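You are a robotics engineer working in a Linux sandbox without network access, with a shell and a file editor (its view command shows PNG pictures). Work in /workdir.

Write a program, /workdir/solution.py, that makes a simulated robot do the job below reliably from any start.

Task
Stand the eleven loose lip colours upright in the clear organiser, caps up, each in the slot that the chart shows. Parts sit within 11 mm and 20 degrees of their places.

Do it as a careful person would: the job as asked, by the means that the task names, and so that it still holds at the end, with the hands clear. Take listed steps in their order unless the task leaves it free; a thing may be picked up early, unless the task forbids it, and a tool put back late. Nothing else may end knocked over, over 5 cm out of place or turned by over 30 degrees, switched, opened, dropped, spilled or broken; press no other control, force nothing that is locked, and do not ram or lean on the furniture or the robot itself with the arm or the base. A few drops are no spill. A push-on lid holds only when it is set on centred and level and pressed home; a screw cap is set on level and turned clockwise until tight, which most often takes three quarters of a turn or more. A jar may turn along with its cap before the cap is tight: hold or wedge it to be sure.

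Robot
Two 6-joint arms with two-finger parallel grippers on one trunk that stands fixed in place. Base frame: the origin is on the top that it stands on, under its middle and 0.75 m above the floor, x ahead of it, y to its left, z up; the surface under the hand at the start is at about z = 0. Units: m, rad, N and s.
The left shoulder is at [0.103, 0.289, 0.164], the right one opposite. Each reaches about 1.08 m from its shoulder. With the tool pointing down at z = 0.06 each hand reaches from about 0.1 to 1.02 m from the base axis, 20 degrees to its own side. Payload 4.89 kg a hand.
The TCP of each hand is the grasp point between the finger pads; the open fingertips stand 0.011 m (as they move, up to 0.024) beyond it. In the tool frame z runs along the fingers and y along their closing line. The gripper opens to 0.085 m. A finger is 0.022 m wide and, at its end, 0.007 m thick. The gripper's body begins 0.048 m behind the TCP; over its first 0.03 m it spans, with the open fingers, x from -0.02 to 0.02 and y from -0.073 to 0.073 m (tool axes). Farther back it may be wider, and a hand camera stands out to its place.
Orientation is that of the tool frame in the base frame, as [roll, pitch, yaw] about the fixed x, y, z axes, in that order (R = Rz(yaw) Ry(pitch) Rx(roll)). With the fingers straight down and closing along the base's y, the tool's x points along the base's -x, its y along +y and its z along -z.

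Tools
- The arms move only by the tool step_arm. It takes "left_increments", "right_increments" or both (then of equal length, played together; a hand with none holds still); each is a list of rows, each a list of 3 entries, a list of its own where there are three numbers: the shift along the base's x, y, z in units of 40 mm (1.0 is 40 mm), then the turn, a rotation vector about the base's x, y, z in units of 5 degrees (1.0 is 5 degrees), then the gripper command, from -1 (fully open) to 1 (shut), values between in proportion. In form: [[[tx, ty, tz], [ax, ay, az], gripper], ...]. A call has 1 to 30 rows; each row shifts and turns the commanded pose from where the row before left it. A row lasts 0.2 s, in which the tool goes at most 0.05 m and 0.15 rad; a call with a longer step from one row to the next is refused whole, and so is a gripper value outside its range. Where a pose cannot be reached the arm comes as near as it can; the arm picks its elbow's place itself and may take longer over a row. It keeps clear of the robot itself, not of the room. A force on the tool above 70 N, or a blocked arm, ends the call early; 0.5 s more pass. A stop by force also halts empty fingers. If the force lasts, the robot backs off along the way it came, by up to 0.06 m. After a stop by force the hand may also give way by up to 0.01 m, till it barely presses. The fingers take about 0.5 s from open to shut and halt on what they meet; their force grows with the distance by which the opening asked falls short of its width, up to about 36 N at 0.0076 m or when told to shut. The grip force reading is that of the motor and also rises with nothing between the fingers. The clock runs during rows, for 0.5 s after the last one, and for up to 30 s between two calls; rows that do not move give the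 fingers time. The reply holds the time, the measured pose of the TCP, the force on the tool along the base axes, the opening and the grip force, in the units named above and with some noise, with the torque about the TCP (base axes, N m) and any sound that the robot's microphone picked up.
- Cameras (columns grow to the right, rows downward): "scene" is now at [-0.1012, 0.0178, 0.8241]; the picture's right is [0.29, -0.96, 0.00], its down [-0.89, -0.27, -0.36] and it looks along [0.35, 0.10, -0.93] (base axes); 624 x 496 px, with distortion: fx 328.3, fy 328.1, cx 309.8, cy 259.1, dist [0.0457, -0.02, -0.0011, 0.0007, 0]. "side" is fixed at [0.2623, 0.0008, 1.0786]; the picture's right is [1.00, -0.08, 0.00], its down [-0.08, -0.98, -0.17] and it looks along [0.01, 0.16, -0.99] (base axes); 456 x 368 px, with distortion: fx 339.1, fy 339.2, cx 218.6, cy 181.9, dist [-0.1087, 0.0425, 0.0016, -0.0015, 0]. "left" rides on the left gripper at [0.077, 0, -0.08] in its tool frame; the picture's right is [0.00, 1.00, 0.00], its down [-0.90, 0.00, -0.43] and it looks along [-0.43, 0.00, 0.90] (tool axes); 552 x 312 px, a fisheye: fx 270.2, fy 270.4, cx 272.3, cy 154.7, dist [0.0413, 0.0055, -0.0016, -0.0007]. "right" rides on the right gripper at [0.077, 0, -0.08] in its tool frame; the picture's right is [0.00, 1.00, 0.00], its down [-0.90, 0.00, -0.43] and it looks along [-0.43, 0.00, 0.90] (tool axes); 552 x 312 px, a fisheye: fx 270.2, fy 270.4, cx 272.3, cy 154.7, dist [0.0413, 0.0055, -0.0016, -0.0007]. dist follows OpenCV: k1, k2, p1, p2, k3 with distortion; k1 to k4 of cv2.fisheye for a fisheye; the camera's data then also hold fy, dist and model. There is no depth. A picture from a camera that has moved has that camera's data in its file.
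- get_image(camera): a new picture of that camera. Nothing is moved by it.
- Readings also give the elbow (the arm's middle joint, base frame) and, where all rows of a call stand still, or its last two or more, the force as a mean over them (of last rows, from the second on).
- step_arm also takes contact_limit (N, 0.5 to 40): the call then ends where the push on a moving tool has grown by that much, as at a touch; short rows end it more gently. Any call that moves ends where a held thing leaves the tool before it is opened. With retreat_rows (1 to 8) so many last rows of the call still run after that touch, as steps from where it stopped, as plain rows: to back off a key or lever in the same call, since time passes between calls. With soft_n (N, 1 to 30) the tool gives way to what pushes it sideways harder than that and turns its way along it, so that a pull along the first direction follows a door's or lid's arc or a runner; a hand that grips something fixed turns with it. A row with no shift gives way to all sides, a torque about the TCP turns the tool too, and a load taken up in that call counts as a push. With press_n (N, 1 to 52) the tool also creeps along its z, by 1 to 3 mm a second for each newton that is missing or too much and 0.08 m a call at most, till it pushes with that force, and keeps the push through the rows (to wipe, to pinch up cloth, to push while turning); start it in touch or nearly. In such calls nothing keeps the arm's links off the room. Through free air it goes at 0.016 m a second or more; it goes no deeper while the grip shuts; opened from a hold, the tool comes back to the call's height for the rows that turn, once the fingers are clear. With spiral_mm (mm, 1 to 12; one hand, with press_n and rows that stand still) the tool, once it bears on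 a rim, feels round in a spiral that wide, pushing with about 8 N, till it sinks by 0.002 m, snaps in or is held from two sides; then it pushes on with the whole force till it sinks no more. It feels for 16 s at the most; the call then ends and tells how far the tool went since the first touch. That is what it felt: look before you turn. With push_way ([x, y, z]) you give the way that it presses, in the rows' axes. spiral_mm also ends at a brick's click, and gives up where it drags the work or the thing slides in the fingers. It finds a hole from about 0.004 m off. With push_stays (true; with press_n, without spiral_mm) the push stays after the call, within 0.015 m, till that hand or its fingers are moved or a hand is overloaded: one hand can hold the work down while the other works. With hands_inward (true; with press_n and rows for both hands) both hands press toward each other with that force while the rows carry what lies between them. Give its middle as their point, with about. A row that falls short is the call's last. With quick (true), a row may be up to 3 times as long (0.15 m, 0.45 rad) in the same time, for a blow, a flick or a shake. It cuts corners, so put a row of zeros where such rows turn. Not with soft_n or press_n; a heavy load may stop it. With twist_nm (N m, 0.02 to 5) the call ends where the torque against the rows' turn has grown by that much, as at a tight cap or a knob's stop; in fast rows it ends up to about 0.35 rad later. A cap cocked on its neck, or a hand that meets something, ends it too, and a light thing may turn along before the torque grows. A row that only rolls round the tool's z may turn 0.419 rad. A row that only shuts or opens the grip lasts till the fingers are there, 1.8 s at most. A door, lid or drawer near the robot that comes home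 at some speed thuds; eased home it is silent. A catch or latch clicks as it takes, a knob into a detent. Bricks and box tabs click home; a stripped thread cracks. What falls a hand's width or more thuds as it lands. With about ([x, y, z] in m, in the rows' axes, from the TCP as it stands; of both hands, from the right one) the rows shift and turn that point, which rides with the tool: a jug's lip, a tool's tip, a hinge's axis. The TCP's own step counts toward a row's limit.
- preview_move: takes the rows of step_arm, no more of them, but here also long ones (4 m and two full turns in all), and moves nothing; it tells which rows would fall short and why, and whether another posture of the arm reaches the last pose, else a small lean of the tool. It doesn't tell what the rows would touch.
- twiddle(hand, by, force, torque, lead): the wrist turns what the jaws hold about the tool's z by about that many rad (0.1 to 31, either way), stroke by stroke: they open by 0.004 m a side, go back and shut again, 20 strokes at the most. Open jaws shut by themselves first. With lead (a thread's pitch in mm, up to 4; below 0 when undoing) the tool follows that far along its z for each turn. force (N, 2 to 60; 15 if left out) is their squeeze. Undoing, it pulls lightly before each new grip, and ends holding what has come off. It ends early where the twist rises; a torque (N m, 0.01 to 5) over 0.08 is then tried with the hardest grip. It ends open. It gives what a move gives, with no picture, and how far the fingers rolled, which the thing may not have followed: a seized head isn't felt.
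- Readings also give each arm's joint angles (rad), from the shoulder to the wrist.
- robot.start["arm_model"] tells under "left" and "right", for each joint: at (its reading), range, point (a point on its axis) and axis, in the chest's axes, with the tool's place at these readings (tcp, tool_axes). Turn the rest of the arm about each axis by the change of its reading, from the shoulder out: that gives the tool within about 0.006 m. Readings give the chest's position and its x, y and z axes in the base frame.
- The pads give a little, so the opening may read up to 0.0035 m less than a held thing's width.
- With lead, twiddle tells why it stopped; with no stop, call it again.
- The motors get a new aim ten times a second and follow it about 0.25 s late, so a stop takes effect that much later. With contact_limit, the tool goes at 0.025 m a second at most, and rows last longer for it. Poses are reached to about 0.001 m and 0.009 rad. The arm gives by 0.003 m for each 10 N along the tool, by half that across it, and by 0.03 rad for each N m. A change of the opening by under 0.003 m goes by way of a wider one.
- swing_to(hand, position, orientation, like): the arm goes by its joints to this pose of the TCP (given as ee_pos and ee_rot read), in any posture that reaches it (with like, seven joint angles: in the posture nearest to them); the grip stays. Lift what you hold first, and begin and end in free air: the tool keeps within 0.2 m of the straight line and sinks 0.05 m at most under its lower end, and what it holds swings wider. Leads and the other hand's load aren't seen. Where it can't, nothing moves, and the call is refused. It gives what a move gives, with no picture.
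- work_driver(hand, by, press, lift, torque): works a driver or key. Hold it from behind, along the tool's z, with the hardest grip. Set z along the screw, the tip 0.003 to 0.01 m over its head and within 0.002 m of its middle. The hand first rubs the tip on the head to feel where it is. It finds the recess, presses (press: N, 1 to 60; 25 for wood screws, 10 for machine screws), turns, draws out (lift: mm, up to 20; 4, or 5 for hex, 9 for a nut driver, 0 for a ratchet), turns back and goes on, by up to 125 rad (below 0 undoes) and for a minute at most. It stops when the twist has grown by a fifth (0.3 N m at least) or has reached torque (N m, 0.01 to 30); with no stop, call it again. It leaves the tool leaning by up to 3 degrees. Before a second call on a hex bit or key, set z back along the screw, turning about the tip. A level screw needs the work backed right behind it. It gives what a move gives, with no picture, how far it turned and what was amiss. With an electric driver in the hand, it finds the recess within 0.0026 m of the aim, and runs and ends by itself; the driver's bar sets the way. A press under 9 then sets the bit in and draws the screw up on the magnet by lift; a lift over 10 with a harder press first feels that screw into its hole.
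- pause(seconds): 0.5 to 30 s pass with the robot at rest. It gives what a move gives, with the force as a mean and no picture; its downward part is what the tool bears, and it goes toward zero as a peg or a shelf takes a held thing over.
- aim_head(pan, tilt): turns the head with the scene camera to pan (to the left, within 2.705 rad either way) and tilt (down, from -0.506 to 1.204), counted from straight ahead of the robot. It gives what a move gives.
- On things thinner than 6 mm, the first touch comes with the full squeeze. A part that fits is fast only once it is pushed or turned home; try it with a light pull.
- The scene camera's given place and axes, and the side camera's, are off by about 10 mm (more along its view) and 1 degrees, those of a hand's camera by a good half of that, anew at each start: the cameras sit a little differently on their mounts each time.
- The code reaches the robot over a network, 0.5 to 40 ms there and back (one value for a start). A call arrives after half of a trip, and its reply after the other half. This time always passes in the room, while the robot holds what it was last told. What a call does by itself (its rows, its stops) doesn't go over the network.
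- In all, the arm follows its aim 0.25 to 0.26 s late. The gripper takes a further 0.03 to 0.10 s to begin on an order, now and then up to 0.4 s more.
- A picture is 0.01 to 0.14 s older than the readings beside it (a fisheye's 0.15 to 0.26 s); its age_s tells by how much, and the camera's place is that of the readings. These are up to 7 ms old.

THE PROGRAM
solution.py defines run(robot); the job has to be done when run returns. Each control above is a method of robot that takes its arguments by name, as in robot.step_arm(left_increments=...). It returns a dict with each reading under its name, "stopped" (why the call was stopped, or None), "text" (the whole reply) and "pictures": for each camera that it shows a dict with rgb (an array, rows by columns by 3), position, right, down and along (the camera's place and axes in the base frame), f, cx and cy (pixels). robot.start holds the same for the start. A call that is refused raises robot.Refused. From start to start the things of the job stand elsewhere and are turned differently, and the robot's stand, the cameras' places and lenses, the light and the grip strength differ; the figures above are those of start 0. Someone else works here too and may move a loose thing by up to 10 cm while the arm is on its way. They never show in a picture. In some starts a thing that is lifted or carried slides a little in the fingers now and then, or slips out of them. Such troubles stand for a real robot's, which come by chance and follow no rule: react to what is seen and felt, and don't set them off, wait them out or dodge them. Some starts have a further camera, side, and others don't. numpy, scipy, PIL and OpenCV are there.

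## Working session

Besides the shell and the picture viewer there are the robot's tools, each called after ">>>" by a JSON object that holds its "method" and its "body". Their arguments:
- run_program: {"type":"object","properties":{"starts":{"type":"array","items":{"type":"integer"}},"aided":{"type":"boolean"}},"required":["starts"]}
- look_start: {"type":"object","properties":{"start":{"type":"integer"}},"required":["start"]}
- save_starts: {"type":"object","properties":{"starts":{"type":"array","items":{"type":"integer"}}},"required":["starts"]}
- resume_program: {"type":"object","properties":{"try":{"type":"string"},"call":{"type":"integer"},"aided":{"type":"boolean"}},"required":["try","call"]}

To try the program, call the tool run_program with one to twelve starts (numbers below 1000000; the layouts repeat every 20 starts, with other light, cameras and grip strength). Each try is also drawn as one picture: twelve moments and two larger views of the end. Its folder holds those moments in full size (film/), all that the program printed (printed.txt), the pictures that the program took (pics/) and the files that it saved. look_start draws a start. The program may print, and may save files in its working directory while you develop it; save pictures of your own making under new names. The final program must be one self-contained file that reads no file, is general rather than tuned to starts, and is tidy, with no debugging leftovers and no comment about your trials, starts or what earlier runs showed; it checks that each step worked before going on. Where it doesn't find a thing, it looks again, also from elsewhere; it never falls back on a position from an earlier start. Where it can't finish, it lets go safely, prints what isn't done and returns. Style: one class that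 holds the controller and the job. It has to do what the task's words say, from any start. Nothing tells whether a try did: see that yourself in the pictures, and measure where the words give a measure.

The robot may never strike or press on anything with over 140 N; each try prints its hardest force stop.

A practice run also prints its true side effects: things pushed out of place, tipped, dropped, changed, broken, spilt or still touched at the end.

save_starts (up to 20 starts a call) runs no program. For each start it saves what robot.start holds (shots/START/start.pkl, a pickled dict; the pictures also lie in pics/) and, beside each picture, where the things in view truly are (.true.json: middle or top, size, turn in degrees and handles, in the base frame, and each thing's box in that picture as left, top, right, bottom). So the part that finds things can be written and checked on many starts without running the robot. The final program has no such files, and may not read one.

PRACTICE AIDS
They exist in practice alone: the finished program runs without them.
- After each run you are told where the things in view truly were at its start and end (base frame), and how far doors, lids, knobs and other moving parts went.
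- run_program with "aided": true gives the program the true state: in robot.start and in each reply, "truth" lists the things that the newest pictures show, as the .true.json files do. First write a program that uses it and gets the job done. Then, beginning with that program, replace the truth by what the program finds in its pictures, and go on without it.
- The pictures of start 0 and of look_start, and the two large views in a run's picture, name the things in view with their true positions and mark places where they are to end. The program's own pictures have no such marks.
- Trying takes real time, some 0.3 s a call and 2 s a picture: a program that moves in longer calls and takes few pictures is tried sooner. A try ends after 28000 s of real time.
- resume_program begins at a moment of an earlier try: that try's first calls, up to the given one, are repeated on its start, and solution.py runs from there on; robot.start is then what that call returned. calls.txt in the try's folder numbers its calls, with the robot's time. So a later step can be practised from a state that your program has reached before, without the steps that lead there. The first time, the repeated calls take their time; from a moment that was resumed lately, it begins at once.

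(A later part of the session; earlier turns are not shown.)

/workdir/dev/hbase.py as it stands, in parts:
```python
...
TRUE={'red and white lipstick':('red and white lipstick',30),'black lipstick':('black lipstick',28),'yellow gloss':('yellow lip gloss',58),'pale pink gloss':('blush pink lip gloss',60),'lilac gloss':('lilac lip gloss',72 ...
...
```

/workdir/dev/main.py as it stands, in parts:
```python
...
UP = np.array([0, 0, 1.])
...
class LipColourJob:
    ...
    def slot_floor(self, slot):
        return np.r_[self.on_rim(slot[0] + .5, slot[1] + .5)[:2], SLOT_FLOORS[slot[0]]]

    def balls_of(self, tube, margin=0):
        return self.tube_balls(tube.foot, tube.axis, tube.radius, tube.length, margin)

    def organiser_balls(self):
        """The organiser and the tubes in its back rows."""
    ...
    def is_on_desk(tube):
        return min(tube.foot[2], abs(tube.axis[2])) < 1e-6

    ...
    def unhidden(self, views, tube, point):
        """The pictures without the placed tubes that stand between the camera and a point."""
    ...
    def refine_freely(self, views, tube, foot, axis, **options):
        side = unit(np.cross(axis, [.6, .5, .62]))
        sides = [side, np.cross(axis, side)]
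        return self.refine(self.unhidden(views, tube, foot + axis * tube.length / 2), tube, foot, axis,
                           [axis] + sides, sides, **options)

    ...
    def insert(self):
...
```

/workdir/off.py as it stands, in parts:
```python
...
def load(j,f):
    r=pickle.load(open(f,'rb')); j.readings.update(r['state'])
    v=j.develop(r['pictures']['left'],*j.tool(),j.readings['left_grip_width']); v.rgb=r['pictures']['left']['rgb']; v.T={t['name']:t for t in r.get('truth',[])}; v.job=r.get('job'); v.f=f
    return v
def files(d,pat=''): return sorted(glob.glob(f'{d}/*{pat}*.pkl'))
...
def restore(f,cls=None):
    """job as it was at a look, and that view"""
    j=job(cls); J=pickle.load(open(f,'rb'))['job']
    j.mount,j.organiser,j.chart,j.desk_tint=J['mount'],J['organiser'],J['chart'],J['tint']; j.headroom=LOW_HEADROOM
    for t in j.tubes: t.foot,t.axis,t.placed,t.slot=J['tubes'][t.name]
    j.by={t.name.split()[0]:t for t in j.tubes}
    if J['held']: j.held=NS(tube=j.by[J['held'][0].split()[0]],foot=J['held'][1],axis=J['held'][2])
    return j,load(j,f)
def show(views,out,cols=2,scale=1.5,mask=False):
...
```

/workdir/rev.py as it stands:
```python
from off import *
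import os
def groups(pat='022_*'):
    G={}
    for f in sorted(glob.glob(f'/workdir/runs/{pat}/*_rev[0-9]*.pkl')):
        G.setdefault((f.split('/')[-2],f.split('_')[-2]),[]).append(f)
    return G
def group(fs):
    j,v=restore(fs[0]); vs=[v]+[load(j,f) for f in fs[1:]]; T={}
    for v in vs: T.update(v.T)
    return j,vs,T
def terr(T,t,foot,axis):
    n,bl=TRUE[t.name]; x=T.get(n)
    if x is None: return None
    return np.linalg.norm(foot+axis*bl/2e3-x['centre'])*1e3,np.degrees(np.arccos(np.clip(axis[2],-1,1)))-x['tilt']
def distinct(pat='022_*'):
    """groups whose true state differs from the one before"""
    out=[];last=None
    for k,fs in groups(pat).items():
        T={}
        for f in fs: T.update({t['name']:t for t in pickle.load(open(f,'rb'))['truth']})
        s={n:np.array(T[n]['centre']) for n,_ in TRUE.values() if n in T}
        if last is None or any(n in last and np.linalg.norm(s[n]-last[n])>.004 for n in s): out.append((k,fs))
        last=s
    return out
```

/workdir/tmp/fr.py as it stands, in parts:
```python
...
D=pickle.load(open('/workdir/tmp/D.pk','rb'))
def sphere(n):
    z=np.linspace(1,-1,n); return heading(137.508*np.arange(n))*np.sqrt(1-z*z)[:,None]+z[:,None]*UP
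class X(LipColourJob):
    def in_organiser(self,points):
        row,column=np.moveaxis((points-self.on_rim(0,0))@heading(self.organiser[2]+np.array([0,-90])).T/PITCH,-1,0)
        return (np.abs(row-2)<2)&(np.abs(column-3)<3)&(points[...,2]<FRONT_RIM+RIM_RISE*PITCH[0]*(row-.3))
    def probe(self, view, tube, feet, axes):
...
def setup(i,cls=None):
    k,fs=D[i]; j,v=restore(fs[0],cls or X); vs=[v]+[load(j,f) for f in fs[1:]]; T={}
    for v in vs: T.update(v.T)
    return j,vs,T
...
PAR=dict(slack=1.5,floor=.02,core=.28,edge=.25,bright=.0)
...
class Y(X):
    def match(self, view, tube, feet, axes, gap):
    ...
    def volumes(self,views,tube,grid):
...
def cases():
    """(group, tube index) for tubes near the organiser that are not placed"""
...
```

```bash
cd /workdir && cat >> tmp/fr.py <<'E'
PAR.update(w0=0.,pen=.005,keep=8)
class Z(Y):
    def rate(self, views, tube, feet, axes, gap=.001):
        scores, weights = np.array([self.match(view, tube, feet, axes, gap) for view in views]).transpose(1, 0, 2)
        return (scores * weights).sum(0) / (np.maximum(weights.sum(0), .3)+PAR['w0'])
    def can_rest(self,tube,feet,axes,slack):
        from scipy.spatial import cKDTree
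        balls=np.vstack([self.organiser_balls()]+[self.balls_of(o) for o in self.tubes if o is not tube and o.foot is not None and (o.placed or self.is_on_desk(o))])
        pts=feet[:,None]+axes[:,None]*np.linspace(tube.radius,tube.length-tube.radius,12)[:,None]
        d,k=cKDTree(balls[:,:3]).query(pts,4); gap=(d-balls[k,3]).min((1,2))-tube.radius
        low=np.minimum(feet[:,2],feet[:,2]+axes[:,2]*tube.length)-tube.radius*np.sqrt(1-axes[:,2]**2)
        mid=feet+axes*tube.length/2
        free=(low<slack)&(np.abs(np.abs(axes[:,2])-.5)>.5-slack/tube.length*np.where(np.abs(axes[:,2])>.5,.3,2))
        return (gap>-slack)&(low>-slack)&(free|(gap<slack)|self.in_organiser(feet))&(pts[...,0].max(1)<self.organiser[0]+.13)
    def free_sightings(self,views,tube):
        step=.003; low=np.r_[self.organiser[:2]+[-.1,-.17],0]
        grid=low+step*np.moveaxis(np.mgrid[:76,:114,:40],0,-1)
        vols=self.volumes(views,tube,grid)
        others=np.vstack([self.organiser_balls()[-1:]]+[self.balls_of(o) for o in self.tubes if o is not tube and o.foot is not None and (o.placed or self.is_on_desk(o))])
        ob=self.organiser_balls(); others=np.vstack([others,ob[ob[:,3]>.005]]); others=others[others[:,3]>.004]
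        taken=np.zeros(grid.shape[:3],bool)
        from scipy.ndimage import binary_dilation
        idx=np.round((others[:,:3]-low)/step).astype(int); idx=idx[((idx>=0)&(idx<taken.shape)).all(1)]; taken[tuple(idx.T)]=True
        taken=binary_dilation(taken,iterations=3)
        vols=[np.where(taken,-3,v) for v in vols]
        kb=max(range(len(tube.bands)),key=lambda b:np.hypot(*tube.bands[b,4:])+max(-tube.bands[b,3]-1,0))
        key=vols[kb]; peaks=np.argwhere(key==maximum_filter(key,3)); peaks=peaks[np.argsort(-key[tuple(peaks.T)])[:120]]
        dirs=sphere(500); lo,hi=tube.bands[kb,:2]
        al=np.arange(lo+.003,hi,.006)
        axes=np.broadcast_to(dirs[None,:,None],(len(peaks),len(dirs),len(al),3)); feet=(low+step*peaks)[:,None,None]-axes*al[:,None]
        feet,axes=feet.reshape(-1,3),axes.reshape(-1,3)
        rz=tube.radius*np.sqrt(1-axes[:,2]**2)
        ok=(np.minimum(feet[:,2],feet[:,2]+axes[:,2]*tube.length)>rz-.005); feet,axes=feet[ok],axes[ok]
        tot=0;W=0
        for v,(lo,hi,*_) in zip(vols,tube.bands):
            pts=feet[:,None]+axes[:,None]*np.linspace(lo+.002,hi-.002,max(2,int((hi-lo)/.008)))[:,None]
            tot=tot+np.sqrt(hi-lo)*map_coordinates(v,((pts-low)/step).T,order=0,cval=-2.).mean(0);W+=np.sqrt(hi-lo)
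        o=np.argsort(-tot)[:15000]; feet,axes=feet[o],axes[o]
        o=np.nonzero(self.can_rest(tube,feet,axes,.007))[0][:3000]; feet,axes=feet[o],axes[o]
        sc=self.rate(views,tube,feet,axes,.0025)
        rough=[]
        while len(rough)<PAR['keep'] and sc.max()>.03:
            k=sc.argmax(); rough.append((feet[k],axes[k])); sc[(np.linalg.norm(feet-feet[k],axis=1)<.015)&(axes@axes[k]>.94)]=0
        slots=[(self.slot_floor(s),UP) for s in product(range(2),range(6)) if not any(o.placed and o.slot==s and o is not tube for o in self.tubes)]
        ss=[self.rate(self.unhidden(views,tube,f+a*.04),tube,f[None],a[None],.0025)[0] for f,a in slots]
        rough+=[slots[k] for k in np.argsort(ss)[::-1][:3]]
        out=[self.refine_freely(views,tube,f,a,steps=(.002,.001)) for f,a in rough]
        for s in out: s.rests=self.can_rest(tube,s.foot[None],s.axis[None],PAR['pen'])[0]
        return sorted(out,key=lambda s:-s.score)
E
cat > tmp/a7.py <<'E'
import sys; sys.path.insert(0,'tmp')
from fr import *
from multiprocessing import Pool
for a in sys.argv[1:]: k,v=a.split('='); PAR[k]=float(v)
def one(c):
    i,n=c; j,vs,T=setup(i,Z); t=j.tubes[n]; t.placed=False; t0=time.time()
    return c,j.free_sightings(vs,t)
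if __name__=='__main__':
    C=pickle.load(open('tmp/cases.pk','rb'))
    with Pool(2) as p: R=p.map(one,C,1)
    pickle.dump(R,open('tmp/R.pk','wb'))
E
cat > tmp/a8.py <<'E'
import sys; sys.path.insert(0,'tmp')
from fr import *
R=pickle.load(open('tmp/R.pk','rb')); nb=0
for (i,n),S in R:
    j,vs,T=setup(i,Z); t=j.tubes[n]; x=T[TRUE[t.name][0]]; bl=TRUE[t.name][1]/1e3
    def same(s):
        e=terr(T,t,s.foot,s.axis); f=terr(T,t,s.foot+s.axis*t.length,-s.axis)
        return e[0]<8 and abs(e[1])<12, f[0]<10 and abs(f[1])<12
    g=next((s for s in S if same(s)[0]),None); b=next((s for s in S if s.rests and not any(same(s)) and np.linalg.norm(s.middle-(g.middle if g else 9))>.012),None)
    bad=g is None or not g.rests or (b and b.score>.9*g.score)
    nb+=bool(bad)
    if bad: print('%2d %-6s t%3d z%3d'%(i,t.name[:6],x['tilt'],x['centre'][2]*1e3),g and 'true %.2f %s'%(g.score,g.rests),b and 'false %.2f %s %s'%(b.score,np.round((b.foot-np.r_[j.organiser[:2],0])*1e3),np.round(b.axis,2)))
print(nb)
E
export OMP_NUM_THREADS=1 OPENBLAS_NUM_THREADS=1; timeout 500 python tmp/a7.py; python tmp/a8.py
```

```text
 3 grey g t 33 z 35 true 0.55 False false 0.41 [-11. -43.  41.] [ 0.97  0.16 -0.17]
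 4 coral  t 14 z 43 true 0.43 False false 0.26 [50. 44. 43.] [-0.39 -0.24  0.89]
18 mauve  t 17 z 44 true 0.43 True false 0.42 [43. 16. 23.] [-0.17 -0.07  0.98]
18 cherry t 64 z 41 true 0.53 False false 0.64 [ -5. -40.  35.] [0.98 0.19 0.  ]
19 red an t  0 z 15 true 0.38 True false 0.41 [47. 43.  2.] [-0.19  0.02  0.98]
26 red an t 65 z 34 true 0.44 False false 0.39 [ 30. -67.   4.] [0.23 0.02 0.97]
28 red an t 65 z 34 true 0.43 True false 0.40 [45. 40.  5.] [-0.09  0.03  1.  ]
31 rose g t 25 z 42 true 0.47 False false 0.39 [39. -8. 30.] [-0.16 -0.14  0.98]
32 rose g t 25 z 42 true 0.29 True false 0.44 [ 27. -33.  32.] [0.56 0.82 0.12]
36 red an t 71 z 14 true 0.36 True false 0.40 [38. 63.  4.] [0.08 0.07 0.99]
39 grey g t  0 z 25 true 0.51 True false 0.47 [ 89. -11.  29.] [-0.93 -0.35  0.1 ]
42 coral  t 33 z 40 None false 0.18 [36. 43.  4.] [-0.02 -0.04  1.  ]
46 red an t 90 z 10 true 0.41 True false 0.40 [47. 40. -3.] [-0.15  0.01  0.99]
52 red an t  0 z 18 true 0.43 True false 0.40 [48. 39.  6.] [-0.17  0.03  0.98]
55 coral  t 19 z 61 true 0.55 False false 0.52 [13. 43. 63.] [ 0.91 -0.19 -0.38]
15
```

```bash
cd /workdir && cat > tmp/a9.py <<'E'
import sys; sys.path.insert(0,'tmp')
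from fr import *
R=pickle.load(open('tmp/R.pk','rb')); out=[]
for (i,n),S in R:
    j,vs,T=setup(i,Z); t=j.tubes[n]; t.placed=False; x=T[TRUE[t.name][0]]
    ref=[load(j,f) for f in files('/workdir/runs/'+D[i][0][0],'locate_organiser')]
    L=[]
    for s in S:
        e=terr(T,t,s.foot,s.axis); f=terr(T,t,s.foot+s.axis*t.length,-s.axis)
        kind='T' if e[0]<8 and abs(e[1])<12 else 'f' if f[0]<10 and abs(f[1])<12 else 'x'
        us=j.unhidden(vs,t,s.middle)
        m=np.array([j.match(v,t,s.foot[None],s.axis[None],.001) for v in us])[:,:,0]
        r=np.array([j.match(v,t,s.foot[None],s.axis[None],.001) for v in ref])[:,:,0]
        L.append(dict(kind=kind,m=m,r=r,s=s,rests=[j.can_rest(t,s.foot[None],s.axis[None],p)[0] for p in (.005,.0065,.008)]))
    out.append((i,t.name,x['tilt'],L,j.organiser))
pickle.dump(out,open('tmp/L.pk','wb'))
E
cat > tmp/a10.py <<'E'
import pickle,numpy as np
out=pickle.load(open('tmp/L.pk','rb'))
def pm(m,p,w0=0):
    s,w=m.T; 
    return ((s**p*w).sum()/(max(w.sum(),.3)))**(1/p)*w.sum()/(w.sum()+w0+1e-9)
F={'mean':lambda c:pm(c['m'],1),'p.3':lambda c:pm(c['m'],.3),'p-1':lambda c:pm(c['m'],-1),'w0':lambda c:pm(c['m'],1,.5),'p.3w0':lambda c:pm(c['m'],.3,.5),'ref':lambda c:pm(c['m'],1)-.6*pm(c['r'],1),'ref+':lambda c:pm(c['m'],.3,.3)-.5*pm(c['r'],1)}
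for name,f in F.items():
  for pen in (1,):
    rat=[];tr=[];fa=[]
    for i,n,tilt,L,O in out:
        g=max((c for c in L if c['kind']=='T' and c['rests'][pen]),key=f,default=None)
        b=max((c for c in L if c['kind']=='x' and c['rests'][pen] and (g is None or np.linalg.norm(c['s'].middle-g['s'].middle)>.012 or abs(c['s'].axis@g['s'].axis)<.9)),key=f,default=None)
        far=max((f(c) for c in L if c['kind']=='x' and c['rests'][pen] and g is not None and np.linalg.norm(c['s'].middle-g['s'].middle)>.04),default=0)
        rat.append((f(b)/f(g) if b and g else 0 if g else 9,i,n[:4])); tr.append(f(g) if g else 0); fa.append(far)
    rat.sort(reverse=True)
    print(name,'true',np.round(np.percentile(tr,[5,10,50]),2),'far false',np.round(np.percentile(fa,[50,90,100]),2),[(round(float(r),2),i,n) for r,i,n in rat[:9]])
for i,n,tilt,L,O in out:
    if i in(19,46,39,32):
        print(i,n)
        for c in L[:4]: print('  ',c['kind'],c['rests'][1],np.round((c['s'].foot-np.r_[O[:2],0])*1e3),np.round(c['s'].axis,1),np.round(c['m'][:,0],2),np.round(c['m'][:,1],1),np.round(c['r'][:,0],2))
E
python tmp/a9.py; python tmp/a10.py 2>&1 | grep -v Warn
```

```text
  return ((s**p*w).sum()/(max(w.sum(),.3)))**(1/p)*w.sum()/(w.sum()+w0+1e-9)
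  return ((s**p*w).sum()/(max(w.sum(),.3)))**(1/p)*w.sum()/(w.sum()+w0+1e-9)
mean true [0.   0.32 0.47] far false [0.13 0.38 0.4 ] [(9.0, 55, 'cora'), (9.0, 42, 'cora'), (9.0, 31, 'rose'), (9.0, 18, 'cher'), (9.0, 3, 'grey'), (1.5, 32, 'rose'), (1.25, 36, 'red '), (1.21, 19, 'red '), (1.08, 26, 'red ')]
p.3 true [0.   0.28 0.46] far false [0.13 0.38 0.4 ] [(9.0, 55, 'cora'), (9.0, 42, 'cora'), (9.0, 31, 'rose'), (9.0, 18, 'cher'), (9.0, 3, 'grey'), (1.49, 32, 'rose'), (1.44, 19, 'red '), (1.27, 36, 'red '), (1.14, 63, 'red ')]
p-1 true [0.   0.27 0.45] far false [nan nan nan] [(nan, 9, 'pale'), (9.0, 55, 'cora'), (9.0, 42, 'cora'), (9.0, 31, 'rose'), (9.0, 18, 'cher'), (9.0, 3, 'grey'), (2.61, 32, 'rose'), (2.54, 63, 'red '), (2.37, 19, 'red ')]
w0 true [0.   0.22 0.39] far false [0.1  0.25 0.32] [(9.0, 55, 'cora'), (9.0, 42, 'cora'), (9.0, 31, 'rose'), (9.0, 18, 'cher'), (9.0, 3, 'grey'), (1.74, 32, 'rose'), (1.03, 18, 'mauv'), (0.89, 36, 'red '), (0.87, 42, 'yell')]
p.3w0 true [0.   0.22 0.39] far false [0.1  0.25 0.32] [(9.0, 55, 'cora'), (9.0, 42, 'cora'), (9.0, 31, 'rose'), (9.0, 18, 'cher'), (9.0, 3, 'grey'), (1.74, 32, 'rose'), (1.02, 18, 'mauv'), (0.98, 19, 'red '), (0.9, 36, 'red ')]
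ref true [0.   0.28 0.43] far false [0.09 0.28 0.33] [(9.0, 55, 'cora'), (9.0, 42, 'cora'), (9.0, 31, 'rose'), (9.0, 18, 'cher'), (9.0, 3, 'grey'), (1.84, 32, 'rose'), (1.11, 36, 'red '), (0.98, 18, 'mauv'), (0.92, 63, 'red ')]
ref+ true [0.   0.21 0.39] far false [0.07 0.23 0.3 ] [(9.0, 55, 'cora'), (9.0, 42, 'cora'), (9.0, 31, 'rose'), (9.0, 18, 'cher'), (9.0, 3, 'grey'), (1.8, 32, 'rose'), (0.99, 36, 'red '), (0.93, 63, 'red '), (0.87, 42, 'yell')]
19 red and white lipstick
   x True [47. 43.  2.] [-0.2  0.   1. ] [0.39 0.46 0.42 0.39 0.37 0.37] [0.  0.2 0.1 0.1 0.1 0.1] [0.4  0.43 0.39 0.37]
   x True [53. 65.  3.] [-0.3 -0.   1. ] [0.35 0.44 0.43 0.31 0.41 0.31] [0.  0.2 0.1 0.1 0.1 0. ] [0.33 0.41 0.29 0.27]
   x True [ 48. -60.   3.] [-0.1 -0.1  1. ] [0.4  0.28 0.32 0.39 0.4  0.4 ] [0.1 0.  0.1 0.2 0.2 0.2] [0.42 0.27 0.37 0.38]
   T True [-27.  64.   1.] [-0.  0.  1.] [0.3  0.07 0.24 0.41 0.57 0.52] [0.2 1.1 0.5 1.  0.7 0.6] [0.06 0.21 0.06 0.06]
32 rose gloss
   x True [ 13. -26.  54.] [ 0.8  0.5 -0.3] [0.32 0.02 0.03 0.24 0.48 0.31] [0.1 0.  0.  0.  0.3 0.2] [0.03 0.03 0.04 0.04]
   x True [ 27. -33.  32.] [0.6 0.8 0.1] [0.23 0.75 0.03 0.27 0.33 0.43] [0.  0.  0.  0.  0.  0.3] [0.03 0.02 0.03 0.04]
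   x True [ 20. -24.  37.] [0.8 0.6 0.1] [0.29 0.75 0.06 0.38 0.44 0.36] [0.  0.  0.  0.  0.2 0. ] [0.03 0.02 0.03 0.03]
   x True [ 38. -12.  22.] [-0.1 -0.1  1. ] [0.09 0.16 0.05 0.28 0.4  0.4 ] [0.1 0.  0.  0.3 1.2 1.4] [0.04 0.07 0.17 0.09]
39 grey gloss
   T True [ 11. -39.   4.] [ 0. -0.  1.] [0.17 0.48 0.53 0.54 0.49 0.47] [0.2 0.7 0.8 0.8 0.9 1. ] [0.08 0.06 0.06 0.08]
   x True [ 89. -11.  29.] [-0.9 -0.3  0.1] [0.24 0.15 0.2  0.35 0.47 0.45] [0.  0.  0.1 0.1 0.3 0. ] [0.2  0.22 0.22 0.23]
   x False [ 92. -12.  28.] [-0.9 -0.3  0.1] [0.28 0.37 0.28 0.33 0.48 0.38] [0.  0.  0.  0.1 0.3 0. ] [0.21 0.23 0.19 0.24]
   x False [ 33. -54.  -7.] [ 0. -0.  1.] [0.39 0.26 0.35 0.12 0.27 0.06] [0.2 0.  0.3 0.  0.  0. ] [0.26 0.14 0.23 0.18]
46 red and white lipstick
   x False [ 50. -64.   0.] [-0.  0.  1.] [0.32 0.29 0.34 0.32 0.47 0.36] [0.  0.  0.  0.  0.2 0.1] [0.33 0.24 0.37 0.4 ]
   T True [-29. -64.   9.] [ 0.5 -0.8  0.1] [0.36 0.32 0.38 0.39 0.38 0.47] [0.5 0.4 0.5 0.7 0.7 0. ] [0.05 0.06 0.05 0.75]
   x True [47. 40. -3.] [-0.2  0.   1. ] [0.38 0.43 0.41 0.37 0.38 0.34] [0.  0.1 0.  0.  0.  0. ] [0.32 0.42 0.34 0.35]
   T True [-24. -63.  11.] [ 0.4 -0.9 -0.1] [0.32 0.32 0.35 0.36 0.36 0.05] [0.5 0.4 0.5 0.7 0.7 0. ] [0.05 0.05 0.06 0.75]
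```

```bash
cd /workdir && cat > tmp/a11.py <<'E'
import sys; sys.path.insert(0,'tmp')
from fr import *
out=pickle.load(open('tmp/L.pk','rb'))
for i,n,tilt,L,O in out:
    g=[c for c in L if c['kind']=='T']
    if g and not g[0]['rests'][0]:
        j,vs,T=setup(i,Z); t=next(t for t in j.tubes if t.name==n); s=g[0]['s']
        pts=s.foot+s.axis*np.linspace(t.radius,t.length-t.radius,12)[:,None]
        ob=j.organiser_balls()
        G={'rim':ob[ob[:,3]<.003],'back':ob[ob[:,3]>.003],**{o.name[:5]:j.balls_of(o) for o in j.tubes if o is not t and o.foot is not None and (o.placed or j.is_on_desk(o))}}
        print(i,n,tilt,np.round((s.foot-np.r_[O[:2],0])*1e3),np.round(s.axis,2),{k:round(float((cdist(pts,b[:,:3])-b[:,3]).min()-t.radius)*1e3,1) for k,b in G.items() if (cdist(pts,b[:,:3])-b[:,3]).min()-t.radius<.004})
E
python tmp/a11.py
```

```text
3 grey gloss 33 [  5. -39.  18.] [0.57 0.02 0.82] {'rim': 0.8, 'back': -9.6}
4 coral gloss 14 [31. 41. 11.] [ 0.29 -0.    0.96] {'rim': 1.5, 'back': -10.1}
18 cherry gloss 64 [  0. -39.  19.] [0.77 0.18 0.61] {'rim': -1.4, 'back': -7.1, 'rose ': 1.8}
26 red and white lipstick 65 [ -1. -63.  27.] [ 0.81 -0.03  0.59] {'rim': 2.5, 'back': -5.1}
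31 rose gloss 25 [ 36. -12.   9.] [0.21 0.23 0.95] {'rim': -2.6, 'back': -6.8, 'mauve': 1.0}
55 coral gloss 19 [31. 40. 29.] [0.33 0.01 0.94] {'rim': 1.2, 'back': -12.3}
```

```bash
cd /workdir
cat > tmp/b1.py <<'E'
import re,glob,numpy as np
A=[]
for f in sorted(glob.glob('runs/02[12]_*/log.txt')):
    name=None
    for l in open(f):
        if ' take ' in l: name=l.split()[4]
        if 'hold after' in l and 'err' in l:
            v=[float(x) for x in re.findall(r'-?\d+\.\d*',l.split('err')[1])]
            A.append((f[5:-8],name,v))
V=np.array([a[2] for a in A]); print(len(V)); print(np.round(np.percentile(V,[1,10,50,90,99],axis=0),1))
for a in A:
    if np.abs(a[2]).max()>4: print(a)
E
python tmp/b1.py | head -40
```

```text
206
[[-1.9 -2.6 -2.4 -1.2 -1.3 -2.4]
 [-0.7 -0.8 -1.8 -0.7 -0.8 -1.8]
 [ 0.   0.  -0.9  0.   0.1 -0.9]
 [ 0.8  0.8  0.1  0.7  0.9  0.1]
 [ 1.5  2.4  2.9  1.3  1.6  2.9]]
('022_start0', 'yellow', [-0.4, 5.3, -0.9, -0.2, -0.5, -0.7])
('022_start10', 'red', [-55.1, -270.2, 23.3, -40.1, -198.7, 96.3])
('022_start13', 'black', [1.5, -2.6, 7.6, -1.0, 0.1, 7.7])
```

```bash
cd /workdir && cat > tmp/a12.py <<'E'
import sys; sys.path.insert(0,'tmp')
from fr import *
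out=pickle.load(open('tmp/L.pk','rb'))
for i,n,tilt,L,O in out:
    j,vs,T=setup(i,Z); t=next(t for t in j.tubes if t.name==n); t.placed=False
    kb=max(range(len(t.bands)),key=lambda b:np.hypot(*t.bands[b,4:])+max(-t.bands[b,3]-1,0)); lo,hi,w=t.bands[kb,:3]
    balls=np.vstack([j.organiser_balls()]+[j.balls_of(o) for o in j.tubes if o is not t and o.foot is not None and (o.placed or j.is_on_desk(o))])
    for c in L:
        s=c['s']; c['key']=np.array([j.probe(v,t,s.foot[None],s.axis[None])[0](np.linspace(lo+.001,hi-.001,8)[None],0,w/2)[1].sum()/8*(hi-lo) for v in j.unhidden(vs,t,s.middle)])
        pts=s.foot+s.axis*np.linspace(t.radius,t.length-t.radius,12)[:,None]; d=cdist(pts,balls[:,:3])
        c['core']=d.min()-t.radius; c['gap']=(d-balls[:,3]).min()-t.radius
        c['low']=min(s.foot[2],s.foot[2]+s.axis[2]*t.length)-t.radius*np.sqrt(1-s.axis[2]**2)
pickle.dump(out,open('tmp/L2.pk','wb'))
E
cat > tmp/a13.py <<'E'
import pickle,numpy as np
out=pickle.load(open('tmp/L2.pk','rb'))
def pm(c,w0=0,k=0,m='m'):
    s,w=c[m].T
    if k: w=w*np.minimum(c['key']/k,1)
    return (s*w).sum()/(w.sum()+w0+1e-9)
F={'w0':lambda c:pm(c,.5),'w.3k':lambda c:pm(c,.3,.008),'w.5k':lambda c:pm(c,.5,.008),'w.5k15':lambda c:pm(c,.5,.015),'ref':lambda c:pm(c,.5)-.5*pm(c,.5,0,'r')}
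T=[c for *_,L,O in out for c in L[:1] if c['kind']=='T']
print('core',np.round(np.percentile([c['core'] for c in T],[0,5,50])*1e3,1),'low',np.round(np.percentile([c['low'] for c in T],[0,5,50,90,95,100])*1e3,1),'gap of raised',[round(c['gap']*1e3,1) for c in T if c['low']>.012])
ok=lambda c:c['core']>-.003 and c['low']>-.005 and (c['low']<.012 or c['gap']<.004)
for name,f in F.items():
    rat=[];tr=[];fa=[]
    for i,n,tilt,L,O in out:
        g=max((c for c in L if c['kind']=='T' and ok(c)),key=f,default=None)
        b=max((c for c in L if c['kind']=='x' and ok(c) and (g is None or np.linalg.norm(c['s'].middle-g['s'].middle)>.012 or abs(c['s'].axis@g['s'].axis)<.9)),key=f,default=None)
        far=max((f(c) for c in L if c['kind']=='x' and ok(c) and g is not None and np.linalg.norm(c['s'].middle-g['s'].middle)>.04),default=0)
        rat.append((f(b)/f(g) if b and g else 0 if g else 9,i,n[:4])); tr.append((round(f(g),2) if g else 0,i,n[:4])); fa.append((round(far,2),i,n[:4]))
    rat.sort(reverse=True)
    print(name,'\n true',sorted(tr)[:10],'\n far',sorted(fa)[::-1][:8],'\n',[(round(float(r),2),i,n) for r,i,n in rat[:7]])
E
python tmp/a12.py; python tmp/a13.py 2>&1 | sed 's/np.float64//g; s/((/(/g; s/),  */,/g'
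```

```text
core [-1.2 -0.3  4.3] low [-3.2 -2.5  0.9  8.8 13.  18.8] gap of raised [(-9.6,(-5.1,(-4.0)]
w0 
 true [(0, 42, 'cora',(0.12,31, 'rose',(0.19,32, 'rose',(0.22,18, 'mauv',(0.29,10, 'cora',(0.29,36, 'red ',(0.3,19, 'red ',(0.31,42, 'yell',(0.31,46, 'red ',(0.31,48, 'pale')] 
 far [(0.31,49, 'nude',(0.29,6, 'red ',(0.28,38, 'pale',(0.28,26, 'red ',(0.27,28, 'red ',(0.26,52, 'red ',(0.25,46, 'red ',(0.25,32, 'rose')] 
 [(9.0, 42, 'cora',(2.56, 31, 'rose',(1.73, 32, 'rose',(1.03, 18, 'mauv',(0.89, 36, 'red ',(0.87, 42, 'yell',(0.85, 13, 'nude')]
w.3k 
 true [(0, 42, 'cora',(0.17,31, 'rose',(0.21,32, 'rose',(0.27,18, 'mauv',(0.3,36, 'red ',(0.31,10, 'cora',(0.31,19, 'red ',(0.32,48, 'pale',(0.33,42, 'yell',(0.33,46, 'red ')] 
 far [(0.33,49, 'nude',(0.3,38, 'pale',(0.3,6, 'red ',(0.29,28, 'red ',(0.29,26, 'red ',(0.28,32, 'rose',(0.27,36, 'red ',(0.26,69, 'nude')] 
 [(9.0, 42, 'cora',(1.95, 31, 'rose',(1.61, 32, 'rose',(0.94, 18, 'mauv',(0.89, 36, 'red ',(0.86, 26, 'red ',(0.86, 42, 'yell')]
w.5k 
 true [(0, 42, 'cora',(0.12,31, 'rose',(0.19,32, 'rose',(0.22,18, 'mauv',(0.28,36, 'red ',(0.29,10, 'cora',(0.3,19, 'red ',(0.31,42, 'yell',(0.31,46, 'red ',(0.31,48, 'pale')] 
 far [(0.31,49, 'nude',(0.29,6, 'red ',(0.28,38, 'pale',(0.28,26, 'red ',(0.27,28, 'red ',(0.25,32, 'rose',(0.24,69, 'nude',(0.24,36, 'red ')] 
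 [(9.0, 42, 'cora',(2.56, 31, 'rose',(1.73, 32, 'rose',(1.03, 18, 'mauv',(0.89, 36, 'red ',(0.87, 42, 'yell',(0.85, 13, 'nude')]
w.5k15 
 true [(0, 42, 'cora',(0.12,31, 'rose',(0.19,32, 'rose',(0.22,18, 'mauv',(0.27,36, 'red ',(0.29,10, 'cora',(0.3,19, 'red ',(0.31,42, 'yell',(0.31,46, 'red ',(0.31,48, 'pale')] 
 far [(0.31,49, 'nude',(0.29,6, 'red ',(0.28,38, 'pale',(0.28,26, 'red ',(0.27,28, 'red ',(0.25,32, 'rose',(0.24,69, 'nude',(0.24,36, 'red ')] 
 [(9.0, 42, 'cora',(2.56, 31, 'rose',(1.76, 32, 'rose',(1.03, 18, 'mauv',(0.91, 36, 'red ',(0.87, 42, 'yell',(0.85, 13, 'nude')]
ref 
 true [(0, 42, 'cora',(0.08,31, 'rose',(0.15,32, 'rose',(0.18,18, 'mauv',(0.26,10, 'cora',(0.26,19, 'red ',(0.26,36, 'red ',(0.26,63, 'red ',(0.27,29, 'pale',(0.27,48, 'pale')] 
 far [(0.28,49, 'nude',(0.26,6, 'red ',(0.25,28, 'red ',(0.25,26, 'red ',(0.24,36, 'red ',(0.23,69, 'nude',(0.23,38, 'pale',(0.21,63, 'red ')] 
 [(9.0, 42, 'cora',(3.25, 31, 'rose',(1.87, 32, 'rose',(0.93, 18, 'mauv',(0.93, 36, 'red ',(0.87, 52, 'red ',(0.86, 42, 'yell')]
```

```bash
cd /workdir && ls runs/021_start4 | sed 's/^[0-9]*_//' | sed 's/^[a-z]*_//' | sort | uniq -c | head; cat > tmp/b2.py <<'E'
from off import *
fs=files('/workdir/runs/021_start4','_insert')
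vs=[restore(f)[1] for f in [fs[k] for k in (0,1,8,9,16,17,20,21)]]
show(vs,'tmp/s.png',2,1.4)
E
python tmp/b2.py
```

```text
      1 109.pk
      1 147.pk
      1 186.pk
      1 229.pk
      1 268.pk
      1 307.pk
      1 336.pk
      1 36.pk
      1 377.pk
      1 417.pk
```

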